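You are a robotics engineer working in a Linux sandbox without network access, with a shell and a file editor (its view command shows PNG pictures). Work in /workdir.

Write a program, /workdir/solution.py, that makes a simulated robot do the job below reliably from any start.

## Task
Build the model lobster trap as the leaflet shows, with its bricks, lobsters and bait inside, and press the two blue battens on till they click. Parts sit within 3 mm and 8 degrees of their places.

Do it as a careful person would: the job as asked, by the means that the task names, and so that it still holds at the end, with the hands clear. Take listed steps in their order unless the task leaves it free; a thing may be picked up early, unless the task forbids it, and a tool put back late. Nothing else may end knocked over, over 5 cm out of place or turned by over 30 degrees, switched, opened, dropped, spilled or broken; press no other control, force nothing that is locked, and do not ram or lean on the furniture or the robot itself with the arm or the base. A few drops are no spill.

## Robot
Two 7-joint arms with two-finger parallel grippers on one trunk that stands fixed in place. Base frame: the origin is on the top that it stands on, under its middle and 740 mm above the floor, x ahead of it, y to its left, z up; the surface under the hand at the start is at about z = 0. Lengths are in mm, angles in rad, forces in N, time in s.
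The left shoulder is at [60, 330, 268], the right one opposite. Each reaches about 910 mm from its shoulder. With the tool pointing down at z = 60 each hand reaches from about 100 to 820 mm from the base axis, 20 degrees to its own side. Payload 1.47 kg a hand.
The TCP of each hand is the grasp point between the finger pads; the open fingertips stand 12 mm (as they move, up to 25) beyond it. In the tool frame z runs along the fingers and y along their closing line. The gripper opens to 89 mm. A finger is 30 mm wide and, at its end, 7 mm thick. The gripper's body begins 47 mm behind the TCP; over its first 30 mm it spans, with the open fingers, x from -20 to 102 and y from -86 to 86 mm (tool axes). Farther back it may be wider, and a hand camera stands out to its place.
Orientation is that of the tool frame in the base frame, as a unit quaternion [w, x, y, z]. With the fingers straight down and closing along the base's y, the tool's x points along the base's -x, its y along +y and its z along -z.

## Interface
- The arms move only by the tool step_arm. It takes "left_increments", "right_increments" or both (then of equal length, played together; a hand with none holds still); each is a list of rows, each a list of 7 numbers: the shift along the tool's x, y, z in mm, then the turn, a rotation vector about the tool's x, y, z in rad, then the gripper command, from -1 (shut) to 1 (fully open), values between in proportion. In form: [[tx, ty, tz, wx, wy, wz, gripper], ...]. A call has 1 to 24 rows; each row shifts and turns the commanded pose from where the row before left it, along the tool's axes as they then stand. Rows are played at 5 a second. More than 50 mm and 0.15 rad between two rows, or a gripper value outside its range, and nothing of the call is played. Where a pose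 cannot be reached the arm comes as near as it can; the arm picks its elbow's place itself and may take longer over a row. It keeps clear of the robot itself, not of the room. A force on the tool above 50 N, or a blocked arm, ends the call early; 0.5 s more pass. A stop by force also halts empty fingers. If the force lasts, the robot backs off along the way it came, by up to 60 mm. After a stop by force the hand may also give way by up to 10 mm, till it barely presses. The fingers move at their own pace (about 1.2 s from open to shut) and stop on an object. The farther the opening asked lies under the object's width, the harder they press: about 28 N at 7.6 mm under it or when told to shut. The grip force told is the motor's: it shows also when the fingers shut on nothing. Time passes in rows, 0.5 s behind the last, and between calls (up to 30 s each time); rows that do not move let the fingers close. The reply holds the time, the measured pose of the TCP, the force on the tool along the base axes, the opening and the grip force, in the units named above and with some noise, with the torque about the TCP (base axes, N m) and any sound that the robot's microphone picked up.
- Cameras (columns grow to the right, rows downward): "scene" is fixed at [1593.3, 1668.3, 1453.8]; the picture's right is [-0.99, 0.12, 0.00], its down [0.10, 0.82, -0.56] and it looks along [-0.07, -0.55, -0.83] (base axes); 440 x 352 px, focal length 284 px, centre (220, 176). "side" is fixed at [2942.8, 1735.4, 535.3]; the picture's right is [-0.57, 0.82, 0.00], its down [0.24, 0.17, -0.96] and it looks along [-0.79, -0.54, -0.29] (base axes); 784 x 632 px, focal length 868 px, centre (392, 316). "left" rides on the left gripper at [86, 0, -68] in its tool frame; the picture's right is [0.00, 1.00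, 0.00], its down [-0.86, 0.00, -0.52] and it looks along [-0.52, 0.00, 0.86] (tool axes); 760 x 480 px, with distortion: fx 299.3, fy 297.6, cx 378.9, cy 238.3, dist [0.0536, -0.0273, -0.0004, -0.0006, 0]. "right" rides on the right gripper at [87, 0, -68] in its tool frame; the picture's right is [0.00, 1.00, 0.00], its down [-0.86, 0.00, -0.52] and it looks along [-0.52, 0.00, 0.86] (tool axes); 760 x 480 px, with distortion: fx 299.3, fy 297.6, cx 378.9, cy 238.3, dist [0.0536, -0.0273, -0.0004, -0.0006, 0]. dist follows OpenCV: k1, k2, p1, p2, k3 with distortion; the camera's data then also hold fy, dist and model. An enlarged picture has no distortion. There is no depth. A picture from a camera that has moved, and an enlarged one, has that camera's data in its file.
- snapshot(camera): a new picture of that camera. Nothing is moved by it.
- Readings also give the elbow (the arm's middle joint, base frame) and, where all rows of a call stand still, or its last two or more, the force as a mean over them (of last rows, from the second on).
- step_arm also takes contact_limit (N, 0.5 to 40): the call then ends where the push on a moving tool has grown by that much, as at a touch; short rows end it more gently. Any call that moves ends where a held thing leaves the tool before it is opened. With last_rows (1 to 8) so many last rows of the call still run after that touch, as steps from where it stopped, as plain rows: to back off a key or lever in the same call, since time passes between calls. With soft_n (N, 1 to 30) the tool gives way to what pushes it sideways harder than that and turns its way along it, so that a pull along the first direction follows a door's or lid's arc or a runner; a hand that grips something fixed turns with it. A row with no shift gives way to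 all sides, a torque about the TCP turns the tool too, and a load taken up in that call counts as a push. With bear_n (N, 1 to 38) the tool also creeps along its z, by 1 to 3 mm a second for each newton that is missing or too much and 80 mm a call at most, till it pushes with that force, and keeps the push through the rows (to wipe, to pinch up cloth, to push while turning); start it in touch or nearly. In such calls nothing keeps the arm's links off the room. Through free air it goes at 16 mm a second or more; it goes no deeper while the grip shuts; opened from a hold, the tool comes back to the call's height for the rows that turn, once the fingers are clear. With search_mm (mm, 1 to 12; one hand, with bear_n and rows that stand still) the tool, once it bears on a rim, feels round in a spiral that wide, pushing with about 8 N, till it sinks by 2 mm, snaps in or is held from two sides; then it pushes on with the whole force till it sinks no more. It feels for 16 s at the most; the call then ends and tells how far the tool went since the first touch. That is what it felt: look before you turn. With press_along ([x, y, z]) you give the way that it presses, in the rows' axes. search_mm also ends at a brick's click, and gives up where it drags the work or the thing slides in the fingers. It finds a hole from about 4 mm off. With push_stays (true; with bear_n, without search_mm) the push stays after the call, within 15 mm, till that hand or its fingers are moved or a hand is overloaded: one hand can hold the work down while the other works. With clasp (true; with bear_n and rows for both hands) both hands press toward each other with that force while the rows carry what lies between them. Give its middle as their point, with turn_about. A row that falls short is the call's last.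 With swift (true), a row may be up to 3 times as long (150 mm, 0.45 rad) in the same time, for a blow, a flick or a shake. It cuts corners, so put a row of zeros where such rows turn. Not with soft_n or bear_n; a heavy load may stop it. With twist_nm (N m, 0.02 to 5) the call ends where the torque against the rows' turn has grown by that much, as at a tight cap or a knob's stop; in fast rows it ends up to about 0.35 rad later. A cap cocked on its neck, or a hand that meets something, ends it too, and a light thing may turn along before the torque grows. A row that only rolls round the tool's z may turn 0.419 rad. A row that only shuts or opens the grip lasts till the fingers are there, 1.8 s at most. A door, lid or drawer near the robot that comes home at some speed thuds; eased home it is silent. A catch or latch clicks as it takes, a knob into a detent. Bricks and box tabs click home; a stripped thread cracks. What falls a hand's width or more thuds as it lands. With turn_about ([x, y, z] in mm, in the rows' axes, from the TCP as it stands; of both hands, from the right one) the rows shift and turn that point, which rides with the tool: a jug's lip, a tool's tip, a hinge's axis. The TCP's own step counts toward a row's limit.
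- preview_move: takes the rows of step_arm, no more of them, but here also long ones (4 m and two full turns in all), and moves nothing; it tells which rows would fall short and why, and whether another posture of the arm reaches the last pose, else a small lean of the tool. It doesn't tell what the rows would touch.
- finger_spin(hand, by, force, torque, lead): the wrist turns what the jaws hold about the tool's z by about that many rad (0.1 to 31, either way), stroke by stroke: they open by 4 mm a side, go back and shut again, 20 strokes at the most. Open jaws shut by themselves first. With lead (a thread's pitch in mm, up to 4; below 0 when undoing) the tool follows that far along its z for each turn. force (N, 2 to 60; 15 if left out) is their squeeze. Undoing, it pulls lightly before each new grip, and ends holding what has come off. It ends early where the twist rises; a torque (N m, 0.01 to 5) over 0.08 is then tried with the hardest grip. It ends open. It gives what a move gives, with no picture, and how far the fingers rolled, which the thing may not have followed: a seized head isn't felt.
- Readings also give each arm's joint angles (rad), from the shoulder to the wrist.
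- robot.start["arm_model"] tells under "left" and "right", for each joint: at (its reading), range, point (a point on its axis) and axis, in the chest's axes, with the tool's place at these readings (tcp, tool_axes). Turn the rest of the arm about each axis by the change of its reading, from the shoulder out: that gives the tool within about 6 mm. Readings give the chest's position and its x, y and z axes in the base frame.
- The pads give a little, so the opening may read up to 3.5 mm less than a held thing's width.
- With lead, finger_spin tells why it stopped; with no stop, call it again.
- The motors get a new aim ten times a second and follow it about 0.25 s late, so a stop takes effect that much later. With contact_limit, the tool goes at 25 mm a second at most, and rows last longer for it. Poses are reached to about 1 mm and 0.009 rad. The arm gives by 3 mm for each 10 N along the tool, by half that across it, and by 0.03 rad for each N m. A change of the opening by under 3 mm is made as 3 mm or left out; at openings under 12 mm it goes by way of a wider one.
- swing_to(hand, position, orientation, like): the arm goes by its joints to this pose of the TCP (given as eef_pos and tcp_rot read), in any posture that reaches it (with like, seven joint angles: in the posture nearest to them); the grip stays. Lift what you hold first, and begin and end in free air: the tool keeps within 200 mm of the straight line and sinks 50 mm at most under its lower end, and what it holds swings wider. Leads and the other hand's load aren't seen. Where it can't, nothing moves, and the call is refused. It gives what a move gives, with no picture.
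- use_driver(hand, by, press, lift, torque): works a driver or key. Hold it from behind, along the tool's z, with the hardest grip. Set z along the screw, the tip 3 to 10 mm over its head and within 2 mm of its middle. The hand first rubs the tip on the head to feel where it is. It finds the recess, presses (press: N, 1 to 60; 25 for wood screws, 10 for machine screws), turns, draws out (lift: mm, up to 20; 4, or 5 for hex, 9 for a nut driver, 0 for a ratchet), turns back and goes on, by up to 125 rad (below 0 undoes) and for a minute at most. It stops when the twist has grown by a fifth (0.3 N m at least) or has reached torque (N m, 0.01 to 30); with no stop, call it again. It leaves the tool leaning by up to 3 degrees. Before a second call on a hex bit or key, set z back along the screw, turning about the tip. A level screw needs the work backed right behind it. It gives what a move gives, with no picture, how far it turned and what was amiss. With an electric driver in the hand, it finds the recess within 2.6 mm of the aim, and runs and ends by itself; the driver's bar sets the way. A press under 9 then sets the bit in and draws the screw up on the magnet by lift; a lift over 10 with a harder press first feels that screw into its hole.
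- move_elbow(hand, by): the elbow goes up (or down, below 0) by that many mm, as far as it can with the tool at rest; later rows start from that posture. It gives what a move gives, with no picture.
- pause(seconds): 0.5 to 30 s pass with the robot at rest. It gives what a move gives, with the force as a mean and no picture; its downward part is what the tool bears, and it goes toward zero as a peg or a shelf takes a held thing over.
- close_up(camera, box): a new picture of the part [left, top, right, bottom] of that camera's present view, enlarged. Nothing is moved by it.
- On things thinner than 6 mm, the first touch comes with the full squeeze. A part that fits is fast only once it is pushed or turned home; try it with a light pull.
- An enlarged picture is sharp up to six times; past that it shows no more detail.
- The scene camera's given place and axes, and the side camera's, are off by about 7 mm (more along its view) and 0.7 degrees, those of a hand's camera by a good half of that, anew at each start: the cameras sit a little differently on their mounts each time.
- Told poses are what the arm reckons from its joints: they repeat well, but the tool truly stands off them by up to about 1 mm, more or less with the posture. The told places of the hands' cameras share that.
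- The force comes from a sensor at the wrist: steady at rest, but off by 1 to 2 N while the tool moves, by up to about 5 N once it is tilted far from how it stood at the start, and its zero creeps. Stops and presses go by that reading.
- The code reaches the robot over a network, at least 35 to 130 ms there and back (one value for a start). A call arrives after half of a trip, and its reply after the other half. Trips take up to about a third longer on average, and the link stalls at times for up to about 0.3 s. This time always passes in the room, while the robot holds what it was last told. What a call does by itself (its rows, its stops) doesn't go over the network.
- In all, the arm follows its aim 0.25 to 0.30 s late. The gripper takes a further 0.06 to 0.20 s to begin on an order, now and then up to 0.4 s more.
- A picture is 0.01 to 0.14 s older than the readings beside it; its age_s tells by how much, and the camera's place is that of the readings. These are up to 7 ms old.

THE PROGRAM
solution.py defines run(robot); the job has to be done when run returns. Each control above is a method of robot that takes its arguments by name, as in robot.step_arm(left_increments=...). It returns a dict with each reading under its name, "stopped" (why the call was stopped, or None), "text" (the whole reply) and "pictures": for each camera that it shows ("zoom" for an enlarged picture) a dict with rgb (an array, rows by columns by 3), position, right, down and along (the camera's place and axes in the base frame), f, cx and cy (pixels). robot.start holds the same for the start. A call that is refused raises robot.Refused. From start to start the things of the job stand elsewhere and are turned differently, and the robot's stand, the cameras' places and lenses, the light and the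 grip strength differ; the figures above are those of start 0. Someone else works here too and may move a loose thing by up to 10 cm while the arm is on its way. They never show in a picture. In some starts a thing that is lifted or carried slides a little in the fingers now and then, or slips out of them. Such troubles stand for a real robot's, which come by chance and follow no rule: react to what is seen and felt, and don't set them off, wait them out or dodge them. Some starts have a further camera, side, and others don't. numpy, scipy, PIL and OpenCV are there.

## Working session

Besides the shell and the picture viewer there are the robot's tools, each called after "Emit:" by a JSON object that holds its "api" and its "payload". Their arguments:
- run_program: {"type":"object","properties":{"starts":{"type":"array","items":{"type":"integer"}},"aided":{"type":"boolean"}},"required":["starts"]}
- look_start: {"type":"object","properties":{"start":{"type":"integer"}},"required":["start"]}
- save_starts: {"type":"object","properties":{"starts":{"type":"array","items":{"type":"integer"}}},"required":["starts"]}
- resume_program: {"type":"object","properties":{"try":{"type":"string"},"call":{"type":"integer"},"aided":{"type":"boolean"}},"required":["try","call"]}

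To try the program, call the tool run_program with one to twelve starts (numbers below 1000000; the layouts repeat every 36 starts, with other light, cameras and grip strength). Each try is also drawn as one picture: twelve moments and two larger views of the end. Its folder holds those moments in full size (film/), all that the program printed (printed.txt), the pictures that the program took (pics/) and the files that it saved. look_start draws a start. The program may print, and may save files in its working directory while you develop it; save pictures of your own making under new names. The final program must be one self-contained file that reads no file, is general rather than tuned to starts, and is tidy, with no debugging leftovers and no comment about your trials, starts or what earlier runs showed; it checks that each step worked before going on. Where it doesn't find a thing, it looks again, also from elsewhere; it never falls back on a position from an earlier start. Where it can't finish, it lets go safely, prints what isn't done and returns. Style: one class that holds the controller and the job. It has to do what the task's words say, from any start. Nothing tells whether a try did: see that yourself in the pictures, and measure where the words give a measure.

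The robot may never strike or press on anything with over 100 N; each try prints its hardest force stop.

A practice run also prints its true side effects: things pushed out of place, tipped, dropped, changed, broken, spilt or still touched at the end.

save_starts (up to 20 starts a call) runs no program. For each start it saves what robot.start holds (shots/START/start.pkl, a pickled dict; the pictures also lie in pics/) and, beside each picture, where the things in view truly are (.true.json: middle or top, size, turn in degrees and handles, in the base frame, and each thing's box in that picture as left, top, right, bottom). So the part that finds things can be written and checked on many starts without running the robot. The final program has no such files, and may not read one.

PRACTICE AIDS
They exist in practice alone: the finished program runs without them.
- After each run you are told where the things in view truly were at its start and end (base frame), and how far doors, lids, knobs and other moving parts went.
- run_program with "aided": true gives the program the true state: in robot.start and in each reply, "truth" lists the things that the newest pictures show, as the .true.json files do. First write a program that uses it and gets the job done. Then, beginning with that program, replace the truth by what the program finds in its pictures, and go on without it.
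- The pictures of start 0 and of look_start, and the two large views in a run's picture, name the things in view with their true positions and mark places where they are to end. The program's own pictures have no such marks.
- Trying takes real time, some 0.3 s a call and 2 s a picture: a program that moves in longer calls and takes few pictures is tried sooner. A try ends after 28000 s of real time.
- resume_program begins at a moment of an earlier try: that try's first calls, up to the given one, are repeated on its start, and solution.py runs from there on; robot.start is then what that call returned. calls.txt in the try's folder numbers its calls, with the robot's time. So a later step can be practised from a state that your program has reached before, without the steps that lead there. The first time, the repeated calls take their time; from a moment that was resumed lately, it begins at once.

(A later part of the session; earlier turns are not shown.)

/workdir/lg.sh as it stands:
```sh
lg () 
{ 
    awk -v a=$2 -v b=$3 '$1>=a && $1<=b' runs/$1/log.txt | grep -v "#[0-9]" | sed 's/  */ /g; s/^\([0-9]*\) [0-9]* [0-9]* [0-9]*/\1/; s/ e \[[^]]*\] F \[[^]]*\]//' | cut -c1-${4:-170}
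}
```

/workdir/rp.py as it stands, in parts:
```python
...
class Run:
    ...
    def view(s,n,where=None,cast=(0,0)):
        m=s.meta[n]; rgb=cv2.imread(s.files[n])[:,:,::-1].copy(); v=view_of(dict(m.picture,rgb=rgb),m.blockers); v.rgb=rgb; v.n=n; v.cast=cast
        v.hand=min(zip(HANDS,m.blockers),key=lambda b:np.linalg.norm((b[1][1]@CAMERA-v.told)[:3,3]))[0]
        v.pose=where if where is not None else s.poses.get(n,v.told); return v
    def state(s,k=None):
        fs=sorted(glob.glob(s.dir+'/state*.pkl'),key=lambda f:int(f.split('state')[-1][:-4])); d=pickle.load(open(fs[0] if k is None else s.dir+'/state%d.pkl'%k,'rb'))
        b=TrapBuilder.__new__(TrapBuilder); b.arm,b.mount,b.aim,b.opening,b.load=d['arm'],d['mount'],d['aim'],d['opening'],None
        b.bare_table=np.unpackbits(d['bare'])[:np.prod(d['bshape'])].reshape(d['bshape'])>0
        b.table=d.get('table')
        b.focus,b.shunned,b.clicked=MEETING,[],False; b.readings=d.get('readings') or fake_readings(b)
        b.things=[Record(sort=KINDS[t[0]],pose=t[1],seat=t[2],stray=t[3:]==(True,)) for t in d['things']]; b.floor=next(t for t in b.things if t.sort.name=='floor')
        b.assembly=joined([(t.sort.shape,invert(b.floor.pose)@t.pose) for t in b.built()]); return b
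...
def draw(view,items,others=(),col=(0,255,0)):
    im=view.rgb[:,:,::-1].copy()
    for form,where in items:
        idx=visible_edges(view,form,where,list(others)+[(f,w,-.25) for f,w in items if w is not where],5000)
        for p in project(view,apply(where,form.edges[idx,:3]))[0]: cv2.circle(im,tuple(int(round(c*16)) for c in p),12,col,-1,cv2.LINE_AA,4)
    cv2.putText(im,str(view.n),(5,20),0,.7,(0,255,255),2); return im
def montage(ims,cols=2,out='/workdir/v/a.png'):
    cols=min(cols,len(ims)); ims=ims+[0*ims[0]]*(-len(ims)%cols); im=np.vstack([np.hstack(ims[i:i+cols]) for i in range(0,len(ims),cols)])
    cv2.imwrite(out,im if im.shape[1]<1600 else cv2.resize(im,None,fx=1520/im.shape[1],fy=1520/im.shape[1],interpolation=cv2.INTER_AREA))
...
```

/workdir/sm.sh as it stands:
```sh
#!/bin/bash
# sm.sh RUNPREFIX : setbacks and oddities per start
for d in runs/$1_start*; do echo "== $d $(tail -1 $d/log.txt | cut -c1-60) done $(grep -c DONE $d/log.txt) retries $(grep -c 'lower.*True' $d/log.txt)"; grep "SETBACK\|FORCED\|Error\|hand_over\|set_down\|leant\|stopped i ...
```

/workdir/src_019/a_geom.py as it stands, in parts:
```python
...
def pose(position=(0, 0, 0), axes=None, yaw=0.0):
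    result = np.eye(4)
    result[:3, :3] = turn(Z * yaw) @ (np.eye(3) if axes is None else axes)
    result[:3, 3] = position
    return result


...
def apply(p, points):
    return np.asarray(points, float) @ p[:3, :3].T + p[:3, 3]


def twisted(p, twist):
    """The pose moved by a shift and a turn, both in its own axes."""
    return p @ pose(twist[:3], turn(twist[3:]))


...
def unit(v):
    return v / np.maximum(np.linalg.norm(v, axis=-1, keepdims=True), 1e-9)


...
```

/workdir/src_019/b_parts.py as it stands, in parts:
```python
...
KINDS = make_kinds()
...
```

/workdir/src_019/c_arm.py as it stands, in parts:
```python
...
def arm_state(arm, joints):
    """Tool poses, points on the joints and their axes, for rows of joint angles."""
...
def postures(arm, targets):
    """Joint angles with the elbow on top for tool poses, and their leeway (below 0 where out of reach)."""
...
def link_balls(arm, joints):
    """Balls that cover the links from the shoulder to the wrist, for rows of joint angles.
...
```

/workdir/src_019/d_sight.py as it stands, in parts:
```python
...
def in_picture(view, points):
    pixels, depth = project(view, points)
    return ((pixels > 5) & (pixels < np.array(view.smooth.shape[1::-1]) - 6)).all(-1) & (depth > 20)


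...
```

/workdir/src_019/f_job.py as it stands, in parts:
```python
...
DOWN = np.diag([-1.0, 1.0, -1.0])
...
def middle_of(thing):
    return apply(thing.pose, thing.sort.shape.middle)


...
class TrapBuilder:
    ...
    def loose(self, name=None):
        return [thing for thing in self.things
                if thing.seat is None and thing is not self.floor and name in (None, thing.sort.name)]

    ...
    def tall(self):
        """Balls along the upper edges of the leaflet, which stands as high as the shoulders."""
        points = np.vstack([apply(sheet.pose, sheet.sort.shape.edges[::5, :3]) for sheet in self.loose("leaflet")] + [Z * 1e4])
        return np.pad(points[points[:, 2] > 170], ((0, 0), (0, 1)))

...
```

```bash
cd /workdir && ./sm.sh 019 130 9
```

```text
== runs/019_start12 459 850 84 1799  END rss 310 done 17 retries 0
359 679 75 1437 set_down [427.5 482.5 15. ]
== runs/019_start13 469 840 83 1956  END rss 313 done 17 retries 5
== runs/019_start14 435 782 82 1716  END rss 311 done 17 retries 0
== runs/019_start15 558 1116 96 2195  END rss 310 done 17 retries 0
143 334 53 724 set_down [405. 582.42 30.24]
186 423 58 888 SETBACK the side panel slipped out of the fingers
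209 479 61 980 SETBACK there is no free way for the arm
213 484 61 991 SETBACK there is no free way for the arm
217 490 62 1002 SETBACK there is no free way for the arm
219 492 62 1006 set_down [ 381.9 -228.22 18.29]
453 920 88 1796 set_down [370. 587.5 15. ]
== runs/019_start16 441 818 81 1763  END rss 311 done 17 retries 0
== runs/019_start17 202 548 151 1025  END rss 310 done 2 retries 0
73 202 45 440 > swin l 0 [618.2 409.8 357.6] e [ 382.6 -117.9 -1.6] F [-0.2 0.2 -0.2] g 29.7 q3 -0.01 q7 1.39 L11 the left upper a
76 210 45 449 > step l 20 8 [617.7 411.1 69.6] e [-0.2 -0.6 0.2] F [-0.1 0.5 -0.1] g 29.7 q3 -0.01 q7 1.18 L7 the left upper arm l
79 213 45 454 > step l 5 8 [618.6 411.9 47.2] e [0.1 0.2 0.2] F [-0.2 0.4 0. ] g 29.7 q3 -0.00 q7 1.16 L7 the left upper arm leant
80 214 45 458 > step l 1 [618.6 411.8 47.1] e [0. 0.2 0.3] F [-0.4 0.6 0.4] g 18.9 q3 -0.00 q7 1.16 L6 the left upper arm leant on
81 217 45 465 > step l 12 [618. 412. 178.6] e [ 0.2 -0.4 0.1] F [ 0. 0.3 -0.2] g 18.9 q3 -0.03 q7 1.25 L9 the left upper arm leant
81 217 45 465 set_down [360. 22.38 9. ]
116 290 57 596 SETBACK the fingers can't get at the lobster
126 322 68 647 SETBACK the fingers can't get at the lobster
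135 348 78 687 SETBACK the fingers can't get at the lobster
== runs/019_start18 474 880 84 1876  END rss 310 done 17 retries 1
393 751 77 1586 SETBACK the batten isn't where it was
== runs/019_start19 279 823 323 1527  END rss 556 done 0 retries 0
275 812 323 1516 SETBACK a bead isn't to be found
== runs/019_start20 479 905 86 1888  END rss 312 done 17 retries 0
209 444 57 935 SETBACK the end frame slipped out of the fingers
269 550 63 1140 > step l 12 [433.8 260.9 241.9] e [-1.2 -0.7 -0.8] F [ 0.1 -0.1 -1.2] g 10.0 q3 -0.10 q7 0.22 L58 heard: thud
270 550 63 1142 SETBACK the net frame slipped out of the fingers
== runs/019_start23 696 1495 154 2687  END rss 568 done 17 retries 1
59 180 42 359 SETBACK the bead isn't where it was
86 260 45 476 SETBACK something is in the way to the bead
101 295 48 553 SETBACK there is no free way for the arm
126 349 51 617 SETBACK the bead isn't where it was
146 393 53 674 SETBACK the bead isn't where it was
166 439 56 735 SETBACK the bead isn't where it was
192 517 58 836 SETBACK something is in the way to the bead
220 606 62 992 SETBACK something is in the way to the bead
405 960 100 1683 hand_over 
== runs/019_start3 246 604 67 988  END rss 312 done 0 retries 0
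62 187 42 411 SETBACK the bead isn't where it was
86 242 45 492 SETBACK the bead isn't where it was
106 292 48 563 SETBACK the bead isn't where it was
131 347 51 636 SETBACK the bead isn't where it was
148 384 54 685 SETBACK there is no free way for the arm
166 420 56 733 SETBACK swing_to was refused: it found no way there; nothing moved
179 447 59 768 SETBACK swing_to was refused: it found no way there; nothing moved
202 500 61 834 SETBACK the bead isn't where it was
222 546 64 906 SETBACK the bead isn't where it was
== runs/019_start6 523 1004 91 2026  END rss 311 done 17 retries 0
300 596 67 1250 SETBACK the lath slipped out of the fingers
317 632 70 1304 SETBACK the lath slipped out of the fingers
402 777 80 1580 set_down [440. 587.5 15. ]
427 845 82 1671 > swin l 0 [422. 568.1 353.2] e [ -7.6 -18.6 16.8] F [ 0.8 0.4 -0.5] g 0.0 q3 -0.06 q7 1.88 L52 heard: thud | stop
427 845 82 1671 SETBACK the buoy slipped out of the fingers
```

```bash
cd /workdir && . ./lg.sh; lg 019_start3 50 64 190 | grep -v "locate"; awk '$1>=55 && $1<=62' runs/019_start3/log.txt | grep "#" | cut -c1-150; awk '$1>=60 && $1<=250' runs/019_start3/log.txt | grep "plan\|bead \[[0-9]*\] sh" | cut -c10-190
```

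```text
50 > move r 0 14.839691206217594 [ 575. -167.7 293.7] g 88.8 q3 0.58 q7 -2.41 L14 
51 STATE 51 rss 312
51 fit_in bead [-57.5 0. 5. ]
51 fetch bead [-57.5 0. 5. ]
51 search bead
51 plan right 1.24 24 34 [240.27 275.11 31.87] z [-0. -0. -1.] to [486.52 -59.03 19. ] z [-0. 0. -1.] True
51 pick True
51 park left False 
52 > step l 8 [138. 161.8 344.4] g 88.8 q3 -0.12 q7 -1.68 L393 
52 swing left [-20. 790. 490.]
53 > swin l 0 [-20.3 790.4 489.9] g 88.8 q3 -0.05 q7 -1.75 L476 
54 > step r 19 [239.4 273.8 151.9] g 34.3 q3 0.58 q7 -0.24 L17 
55 > move r 0 20.746713958540283 [239.1 273.6 152.4] g 34.3 q3 0.42 q7 -0.30 L20 
55 watch left bead [486.52 -59.03 5. ] [-0. 0. 26.92]
55 park right False 
56 > step r 15 [239. 273.4 354.3] g 34.3 q3 0.41 q7 -0.37 L14 
56 swing right [ 380. -520. 380.]
57 > swin r 0 [ 380. -520.3 379.6] g 34.3 q3 0.01 q7 -0.54 L27 
58 > step r 6 [ 380. -520.3 379.6] g 34.3 q3 0.01 q7 -0.54 L27 
59 > step l 24 [514.9 98.5 253.3] g 88.8 q3 1.06 q7 1.06 L188 
60 > step l 3 [514.4 98.8 254.4] g 88.8 q3 1.06 q7 1.06 L187 
61 > move l 0 234.64498360901734 [514.8 99.2 254.7] g 88.8 q3 2.10 q7 1.69 L447 
62 SETBACK the bead isn't where it was
62 recover
63 > step l 2 [514.9 99.3 254.5] g 88.8 q3 2.10 q7 1.69 L446 
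64 > step r 2 [ 380.2 -520. 379.6] g 34.3 q3 0.01 q7 -0.54 L27 
64 review [240.27 275.11 31.87]
64 inspect [240.27 275.11 20. ] 200 3
64 park right False 
62 187 42 411     #22 bead [18] sh 0.00 ti 0.00 n 0 d [0. 0. 0.] deg [0. 0. 0.]
 411     #22 bead [18] sh 0.00 ti 0.00 n 0 d [0. 0. 0.] deg [0. 0. 0.]
 448    plan right 1.24 24 34 [240.38 275.23  31.72] z [-0. -0. -1.] to [486.52 -59.03  19.  ] z [-0.  0. -1.] True
 492     #34 bead [22] sh 0.00 ti 0.00 n 0 d [0. 0. 0.] deg [0. 0. 0.]
 518    plan right 1.24 24 34 [240.37 275.42  31.61] z [-0. -0. -1.] to [486.52 -59.03  19.  ] z [-0.  0. -1.] True
8 563     #46 bead [26] sh 0.50 ti 0.00 n 27 d [-0.06  1.84  0.04] deg [-0. -0.  0.]
0 594    plan right 1.38 24 34 [240.34 275.35  31.5 ] z [-0. -0. -1.] to [486.52 -59.03  19.  ] z [-0.  0. -1.] True
1 636     #58 bead [30] sh 0.00 ti 0.00 n 0 d [0. 0. 0.] deg [0. 0. 0.]
3 668    plan right 1.24 24 34 [240.2  275.15  31.37] z [-0. -0. -1.] to [486.52 -59.03  19.  ] z [-0.  0. -1.] True
6 722    plan right 1.58 24 34 [240.38 275.61  31.31] z [-0. -0. -1.] to [486.52 -59.03  19.  ] z [-0.  0. -1.] True
8 756    plan right 1.58 24 34 [240.22 275.5   31.21] z [-0. -0. -1.] to [486.52 -59.03  19.  ] z [-0.  0. -1.] True
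1 797    plan right 1.58 24 34 [240.37 275.52  31.14] z [-0. -0. -1.] to [486.52 -59.03  19.  ] z [-0.  0. -1.] True
1 834     #103 bead [43] sh 0.00 ti 0.00 n 0 d [0. 0. 0.] deg [0. 0. 0.]
3 861    plan right 1.58 24 34 [240.34 275.42  31.05] z [-0. -0. -1.] to [486.52 -59.03  19.  ] z [-0.  0. -1.] True
4 906     #115 bead [47] sh 0.50 ti 0.08 n 28 d [0.1  1.99 0.04] deg [-0. -0.  0.]
6 931    plan right 1.58 24 34 [240.2  275.31  30.99] z [-0. -0. -1.] to [486.52 -59.03  19.  ] z [-0.  0. -1.] True
7 977     #127 bead [51] sh 0.00 ti 0.00 n 0 d [0. 0. 0.] deg [0. 0. 0.]
```

```bash
cd /workdir && . ./lg.sh; lg 019_start23 74 101 210 | grep -v "locate\|inspect\|review" | cut -c1-250; echo; lg 019_start15 196 220 150 | grep -v "locate\|inspect\|review"
```

```text
74 > step r 24 [ 379.9 -520.2 380.6] g 33.9 q3 -0.57 q7 1.78 L68 
75 > step r 1 [ 379.8 -519.9 380.6] g 33.9 q3 -0.57 q7 1.78 L68 
76 > move r 0 19.13733359225671 [ 379.7 -519.9 380.5] g 33.9 q3 -0.45 q7 1.73 L61 
77 > step l 24 [469.1 209.6 253.9] g 88.8 q3 1.06 q7 1.14 L174 
78 > move l 0 212.62007388415003 [469.4 210.3 254.1] g 88.8 q3 0.80 q7 1.81 L413 
80 > step r 24 8 [ 360.9 -409.5 338.8] g 33.9 q3 -0.26 q7 1.75 L69 
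81 > step r 24 8 [ 341.4 -298.9 298. ] g 33.9 q3 -0.10 q7 1.77 L78 
82 > step r 24 8 [ 321.7 -187.9 257.3] g 33.9 q3 0.07 q7 1.79 L84 
83 > step r 24 8 [302.7 -77.5 215.9] g 33.9 q3 0.24 q7 1.80 L81 
84 > step r 24 8 [283.5 33.3 174.7] g 33.9 q3 0.39 q7 1.82 L69 
85 > step r 24 8 [264.4 143.7 133.8] g 33.9 q3 0.46 q7 1.85 L56 
86 > step r 24 8 [258.4 191.8 115.5] g 33.9 q3 0.45 q7 1.82 L48 stopped in row 13 (right hand): TOUCH
86 SETBACK something is in the way to the bead
86 recover
87 > step l 2 [469.3 210.1 254.2] g 88.8 q3 0.80 q7 1.81 L413 
88 > step r 8 [256.3 191.8 165.4] g 33.9 q3 0.47 q7 1.79 L52 
89 > step l 15 [287.8 358.3 257.3] g 88.8 q3 0.26 q7 0.82 L398 
90 > move l 0 20.837548781867156 [288. 358.3 257.6] g 88.8 q3 0.14 q7 0.94 L403 
91 park right False 
92 > step r 23 [ 381.9 -520.7 377.8] g 33.9 q3 -0.40 q7 1.70 L57 
93 > step l 15 [329.5 243.8 257.4] g 88.8 q3 -0.02 q7 -0.03 L422 
95 > step l 15 [225. 184.2 257.6] g 88.8 q3 -0.20 q7 -0.99 L369 
96 > move l 0 16.409964069489376 [225. 184.2 257.5] g 88.8 q3 -0.17 q7 -1.03 L369 
97 STATE 97 rss 308
97 fit_in bead [-57.5 0. 5. ]
97 fetch bead [-57.5 0. 5. ]
97 search bead
97 plan right 1.29 24 34 [240.72 276.43 31.72] z [-0. 0. -1.] to [497.81 52.01 19. ] z [-0. -0. -1.] True
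97 pick True
97 park left False 
98 > step l 10 [224.2 183.6 345. ] g 88.8 q3 -0.14 q7 -1.00 L409 
98 swing left [-20. 790. 490.]
99 > swin l 0 [-20.6 789.5 490. ] g 88.8 q3 -0.11 q7 -1.23 L446 
100 > step r 2 [ 381.8 -520.6 377.8] g 33.9 q3 -0.40 q7 1.70 L58 
100 swing right [240.73 276.43 354.42]
101 > swin r 0 [240.2 276.7 354.3] g 33.9 q3 0.05 q7 -0.93 L27 
101 SETBACK there is no free way for the arm
101 recover

196 STATE 196 rss 310
196 fit_in side panel [ 0. -80. 20.]
196 fetch side panel [ 0. -80. 20.]
196 search side panel
196 plan left 0.76 5 15 [ 380.99 -227.86 51.89] z [-0. -0. -1.] to [604.48 53.99 54. ] z [ 0. 0. -1.] True
196 pick True
196 park right False 
197 > step r 15 [ 380.5 -519.8 379.6] g 88.8 q3 -0.70 q7 -1.79 L58 
198 > move r 0 26.993274363356818 [ 380.2 -519.8 379.6] g 88.8 q3 -0.44 q7 -1.95 L39 
199 > step l 24 [ 381.5 -228.4 163.6] g 14.8 q3 0.30 q7 -0.41 L53 
199 watch right side panel [604.48 53.99 20. ] [-0. 0. 84.61]
200 > step r 24 [ 560.4 -139.3 328.6] g 88.8 q3 0.26 q7 1.85 L22 
201 > step r 6 [ 576.6 -104.5 289.8] g 88.8 q3 0.24 q7 2.18 L19 
203 > step l 7 8 [ 382.4 -228.1 133.4] g 14.8 q3 0.30 q7 -0.41 L49 
205 > step l 2 8 [ 381.5 -228. 126. ] g 14.8 q3 0.29 q7 -0.41 L49 
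206 > step l 7 8 [ 382.5 -228.1 102.9] g 14.8 q3 0.29 q7 -0.41 L46 
207 > step l 1 [ 382.5 -228.1 102.9] g 4.8 q3 0.29 q7 -0.41 L46 
208 > step l 12 [ 382.5 -227.9 234.1] g 4.8 q3 0.32 q7 -0.43 L55 left hand out of reach, approached as far as the arm can: row 11 (row 11: the arm wou
208 insert
208 park right False 
209 > step r 18 [ 503.2 -260.3 344.4] g 88.8 q3 0.10 q7 2.20 L31 right hand out of reach, approached as far as the arm can: row 8 (row 8: the arm woul
209 SETBACK there is no free way for the arm
209 recover
210 > step r 2 [ 503.5 -259.8 344.4] g 88.8 q3 0.10 q7 2.20 L31 
211 > step l 2 [ 382.6 -227.8 237.1] g 4.8 q3 0.32 q7 -0.43 L55 
212 > step l 6 [ 382.6 -227.7 236.9] g 4.8 q3 0.32 q7 -0.43 L55 
212 fit_in side panel [ 0. -80. 20.]
212 insert
212 park right False 
213 > step r 12 [ 502.7 -260.9 344.5] g 88.8 q3 0.10 q7 2.19 L31 right hand out of reach, approached as far as the arm can: row 3 (row 3: the arm woul
213 SETBACK there is no free way for the arm
213 recover
214 > step r 2 [ 502.8 -260.8 344.5] g 88.8 q3 0.10 q7 2.19 L31 
215 > step l 2 [ 382.6 -227.7 236.9] g 4.8 q3 0.32 q7 -0.43 L55 
216 > step l 6 [ 382.9 -228.8 236.7] g 4.8 q3 0.31 q7 -0.43 L55 
216 fit_in side panel [ 0. -80. 20.]
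216 insert
216 park right False 
217 > step r 12 [ 502.8 -260.8 344.5] g 88.8 q3 0.10 q7 2.19 L31 right hand out of reach, approached as far as the arm can: row 3 (row 3: the arm woul
217 SETBACK there is no free way for the arm
217 recover
218 > step r 2 [ 502.7 -260.8 344.5] g 88.8 q3 0.10 q7 2.19 L31 
219 > step l 2 [ 382.9 -228.8 236.7] g 4.8 q3 0.31 q7 -0.43 L55 
219 set_down [ 381.9 -228.22 18.29]
220 > step l 6 [ 382.5 -227.6 236.6] g 4.8 q3 0.32 q7 -0.43 L55 
```

```bash
cd /workdir && . ./lg.sh; lg 019_start17 66 100 215 | grep -v "locate\|inspect\|review\|fallen" | head -48; grep "leaflet" runs/019_start17/log.txt | cut -c1-170 | head -5; grep "leant" runs/019_start17/log.txt | sed 's/.*q3/q3/' | cut -c1-100
```

```text
66 > step l 1 [531.5 19.4 30.7] g 29.7 q3 -0.06 q7 1.60 L8 
67 > step l 12 [531. 19.6 164.8] g 29.7 q3 -0.07 q7 1.62 L19 
67 confirm left [-57.5 0. 5. ]
69 DONE bead
69 STATE 69 rss 310
69 fit_in lobster [ 56. -36. 15.]
69 fetch lobster [ 56. -36. 15.]
69 search lobster
69 detour 
69 plan left 1.85 21 31 [617.91 413.25 20.59] z [ 0.02 -0.26 -0.97] to [360. 22.5 11.85] z [-0. -0.26 -0.97] False
69 pick False
69 park right False 
70 > step r 17 [ 379. -520. 380.3] g 88.8 q3 -0.68 q7 -2.33 L126 
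71 > move r 0 25.648316449285176 [ 379.1 -519.9 380.1] g 88.8 q3 -0.43 q7 -2.47 L107 
72 > step l 14 [529.7 19.4 354.9] g 29.7 q3 -0.07 q7 1.62 L21 
72 swing left [618.05 411.09 357.33]
73 > swin l 0 [618.2 409.8 357.6] g 29.7 q3 -0.01 q7 1.39 L11 the left upper arm leant on something, up to 6 N
74 > step l 10 [618.2 410.8 167.4] g 29.7 q3 -0.02 q7 1.26 L9 
76 > step l 20 8 [617.7 411.1 69.6] g 29.7 q3 -0.01 q7 1.18 L7 the left upper arm leant on something, up to 6 N
78 > step l 2 8 [618.7 412.2 64.3] g 29.7 q3 -0.01 q7 1.18 L7 
79 > step l 5 8 [618.6 411.9 47.2] g 29.7 q3 -0.00 q7 1.16 L7 the left upper arm leant on something, up to 7 N
80 > step l 1 [618.6 411.8 47.1] g 18.9 q3 -0.00 q7 1.16 L6 the left upper arm leant on something, up to 10 N
81 > step l 12 [618. 412. 178.6] g 18.9 q3 -0.03 q7 1.25 L9 the left upper arm leant on something, up to 7 N
81 set_down [360. 22.38 9. ]
82 > step l 17 [361.8 18.8 176.6] g 18.9 q3 0.46 q7 2.02 L31 
83 > step l 24 8 [359.6 19.2 57.2] g 18.9 q3 0.48 q7 1.97 L18 
84 > step l 1 8 [359.7 19.2 52.6] g 18.9 q3 0.48 q7 1.96 L17 
85 > step l 7 4 [359.3 20.6 38.2] g 18.9 q3 0.48 q7 1.95 L15 stopped in row 7 (left hand): TOUCH
85 release
86 > step l 1 [359.2 20.6 38.1] g 25.5 q3 0.48 q7 1.95 L15 
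87 > step l 12 [359.6 20. 167.8] g 25.5 q3 0.46 q7 1.99 L31 
88 > step l 10 [387.9 71. 186.7] g 88.8 q3 0.51 q7 1.84 L26 
90 > step l 21 [387.8 -26.6 186.1] g 88.8 q3 0.47 q7 -0.26 L26 
92 > step l 18 [305.8 3.3 186.4] g 88.8 q3 0.41 q7 -2.07 L34 
93 search lobster
93 plan right 0.9 21 31 [359.35 21.89 10.61] z [ 0. -0.01 -1. ] to [566.55 132. 17.85] z [-0. 0. -1.] True
93 pick True
93 park left False 
94 > step l 19 [380.4 518.9 381.8] g 88.8 q3 -0.27 q7 -2.00 L24 
95 > step r 19 [358.6 14.2 152.3] g 31.2 q3 0.54 q7 -0.67 L100 
95 watch left lobster [566.55 131.88 15. ] [-8. 0. 26.48]
96 > step l 17 [211.6 131.1 301.2] g 88.8 q3 0.43 q7 -2.41 L72 
97 > move l 0 42.66414175381851 [211.3 131.4 301.6] g 88.8 q3 0.20 q7 -2.12 L83 
99 > step r 19 8 [358.9 12.8 56.8] g 31.2 q3 0.48 q7 -0.54 L92 
22 54 8 101   locate #1 leaflet [0, 1, 2, 3, 4, 5, 6, 7] 0.78/0.67[187.  45. 135.]
q3 -0.01 q7 1.39 L11 the left upper arm leant on something, up to 6 N
q3 -0.01 q7 1.18 L7 the left upper arm leant on something, up to 6 N
q3 -0.00 q7 1.16 L7 the left upper arm leant on something, up to 7 N
q3 -0.00 q7 1.16 L6 the left upper arm leant on something, up to 10 N
q3 -0.03 q7 1.25 L9 the left upper arm leant on something, up to 7 N
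```

```bash
cd /workdir && cat > t33.py <<'E'
from rp import *
R=Run('019_start17'); b=R.state(69); L=b.loose('leaflet')[0].pose; print(L[:3,3],L[:3,0],apply(L,[(-152,-210,270),(-152,210,270)]))
T=b.tall(); arm=b.arm['left']
for p in [(618,410,357),(618,411,167),(618,412,47),(531,19,30),(567,132,40)]:
    J=postures(arm,pose(p,DOWN)[None])[0]; B=link_balls(arm,J)[0]; G=(np.linalg.norm(B[:,None,:3]-T[:,:3],axis=2).min(1)-B[:,3]); 
    _,(P,),(a,)=arm_state(arm,J); up=unit(P[2]-P[1]); inn=-a[1]; fw=np.cross(a[1],up)
    print(p,J[0,:2],G[:7].round(),(apply(L,(-152,210,270))-P[1])@np.c_[fw,inn,up])
ims=[]
for n in R.meta:
    v=R.view(n); v.pose=twisted(v.told,b.mount[v.hand])
    if in_picture(v,apply(L,[(-152,210,270)]))[0]: ims.append(draw(v,[(KINDS['leaflet'].shape,L)]))
print(len(ims)); montage(ims[:4])
E
python t33.py
```

```text
[283.71  54.8    1.  ] [0.99 0.11 0.01] [[ 154.3  -169.37  271.38]
 [ 107.62  248.02  268.9 ]]
(618, 410, 357) [-0.14  0.33] [-11.   9.  33.  60.  42.  79. 126.] [33.44 87.93 12.57]
(618, 411, 167) [-0.14  0.37] [-11.   8.  32.  59.  41.  78. 125.] [32.83 88.   13.68]
(618, 412, 47) [-0.15  0.55] [-11.   4.  27.  54.  38.  73. 120.] [29.71 88.06 19.28]
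(531, 19, 30) [0.58 0.58] [29.  6. 14. 35. 20. 45. 90.] [70.53 42.08 47.58]
(567, 132, 40) [0.37 0.51] [ 17.   3.  17.  41.  27.  57. 102.] [64.51 58.98 37.  ]
0Traceback (most recent call last):
  File "/workdir/t33.py", line 12, in <module>
    print(len(ims)); montage(ims[:4])
                     ~~~~~~~^^^^^^^^^
  File "/workdir/rp.py", line 48, in montage
    cols=min(cols,len(ims)); ims=ims+[0*ims[0]]*(-len(ims)%cols); im=np.vstack([np.hstack(ims[i:i+cols]) for i in range(0,len(ims),cols)])
                                        ~~~^^^
IndexError: list index out of range
```

View /workdir/v/a.png

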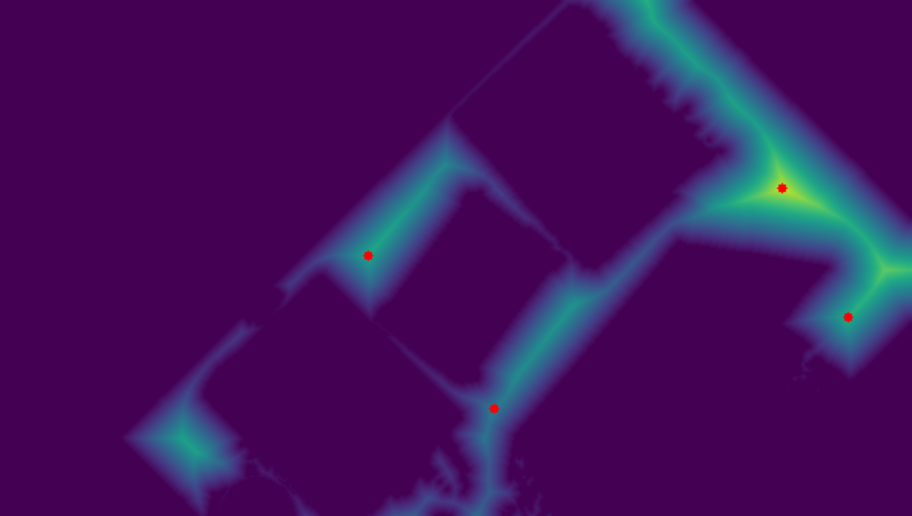

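```bash
cd /workdir && grep "bead" runs/019_start19/log.txt | sed 's/  */ /g' | cut -c1-200 | head -14; grep "locate.*brick" runs/019_start19/log.txt | sed 's/  */ /g' | cut -c1-200 | head -3; python - <<'E'
from rp import *
b=Run('019_start19').state()
for t in b.things: print(t.sort.name,middle_of(t).round(1),t.pose[:3,2])
E
```

```text
46 119 14 234 locate #3 bead [12, 13, 14] 0.59/0.16[548. 306. 32.]
46 119 14 234 locate #4 bead [15, 16, 17] 0.06/0.00[ 493. -221. 32.] 0.06/0.00[ 481. -450. 32.]
46 119 36 294 locate #20 bead [12, 13, 14] 0.59/0.16[548. 306. 32.]
46 119 37 296 locate #21 bead [15, 16, 17] 0.07/0.00[ 630. -229. 32.] 0.05/0.00[ 573. -454. 32.]
46 119 41 322 locate #26 bead [12, 13, 14] 0.59/0.16[548. 306. 32.]
46 119 42 324 locate #27 bead [15, 16, 17] 0.07/0.00[ 630. -229. 32.] 0.05/0.00[ 573. -454. 32.]
46 119 49 358 fit_in bead [-57.5 0. 5. ]
46 119 49 358 fetch bead [-57.5 0. 5. ]
46 119 49 358 search bead
52 161 49 397 locate #35 bead [18, 19, 20] 0.05/0.00[ 536. -221. 32.] 0.04/0.00[ 629. -227. 32.]
52 161 53 408 fallen bead [18, 19, 20] 
60 184 59 453 locate #41 bead [21, 22, 23, 24] 0.05/0.00[ 630. -229. 32.]
60 184 62 456 fallen #42 bead [21, 22, 23, 24] 0.08/0.10[ 470. -183. 21.]
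60 184 68 461 locate #45 bead [21, 22, 23, 24] 0.05/0.00[ 630. -229. 32.]
46 119 18 240 locate #6 brick [12, 13, 14] 0.84/0.95[552. 141. 27.] 0.84/0.94[569. 249. 27.] 0.37/0.84[645. 174. 12.]
46 119 20 242 locate #7 brick [15, 16, 17] 0.13/0.00[ 626. -243. 26.] 0.12/0.00[ 600. -301. 27.] 0.12/0.00[ 596. -436. 28.]
floor [503.6 -40.2  23. ] [0. 0. 1.]
leaflet [190.9  -9.2 135.4] [-0.01 -0.    1.  ]
brick [551.8 141.3  26.6] [-0.  0.  1.]
brick [569.5 249.   26.8] [0. 0. 1.]
buoy [558.1 462.5  15. ] [ 0.07  1.   -0.  ]
batten [448.  363.2  25. ] [ 0. -0.  1.]
lobster [645.9 291.7  20.9] [-0.  0.  1.]
batten [446.4 313.5  24.3] [-0.   -0.06  1.  ]
side panel [ 428.2 -332.2   51.3] [ 0. -0.  1.]
lobster [642.1 181.6  20.8] [-0.  0.  1.]
net frame [441.8 162.8  52.8] [ 0. -0.  1.]
end frame [444.5 253.1  60.8] [-0. -0.  1.]
lath [ 486.3 -335.3   29.7] [-0. -0.  1.]
side panel [ 378.3 -329.6   51.6] [0. 0. 1.]
end frame [443.1 207.8  60.7] [ 0. -0.  1.]
tray [529.8 260.5   8.9] [ 0. -0.  1.]
tray [ 519.7 -336.9    8.7] [ 0. -0.  1.]
```

```bash
cd /workdir && wc -l src/*.py && cat build.py && ls runs | tail -30
```

```text
   187 src/a_geom.py
   132 src/b_parts.py
   166 src/c_arm.py
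   578 src/d_sight.py
   150 src/e_plan.py
   878 src/f_job.py
   115 src/z_dev.py
  2206 total
"build.py [final | until=NAME | state=PATH | drop=a,b]"
import sys,base64,re
a=dict(x.split('=') if '=' in x else (x,1) for x in sys.argv[1:])
s=''.join(open('/workdir/src/'+f+'.py').read() for f in 'a_geom b_parts c_arm d_sight e_plan f_job'.split())
if 'final' not in a:
    st=a.get('state')
    s+='\nUNTIL=%r\nSTATE=%r\nCALL0=%d\nDROP=%r\nOFFSET=%s\n'%(a.get('until'),st and base64.b64encode(open(st,'rb').read()).decode(),int(re.search(r'state(\d+)',st)[1]) if st else 0,[x for x in a.get('drop','').split(',') if x],a.get('offset',0))+open('/workdir/src/z_dev.py').read()
compile(s,'solution.py','exec'); open('/workdir/solution.py','w').write(s); print(len(s.splitlines()),'lines')
014_start23
014_start3
014_start5
014_start7
014_start8
014_start9
015_start1
015_start10
015_start11
015_start12
015_start23
015_start3
015_start4
015_start6
015_start9
016_start23
017_start23
018_start6
019_start12
019_start13
019_start14
019_start15
019_start16
019_start17
019_start18
019_start19
019_start20
019_start23
019_start3
019_start6
```

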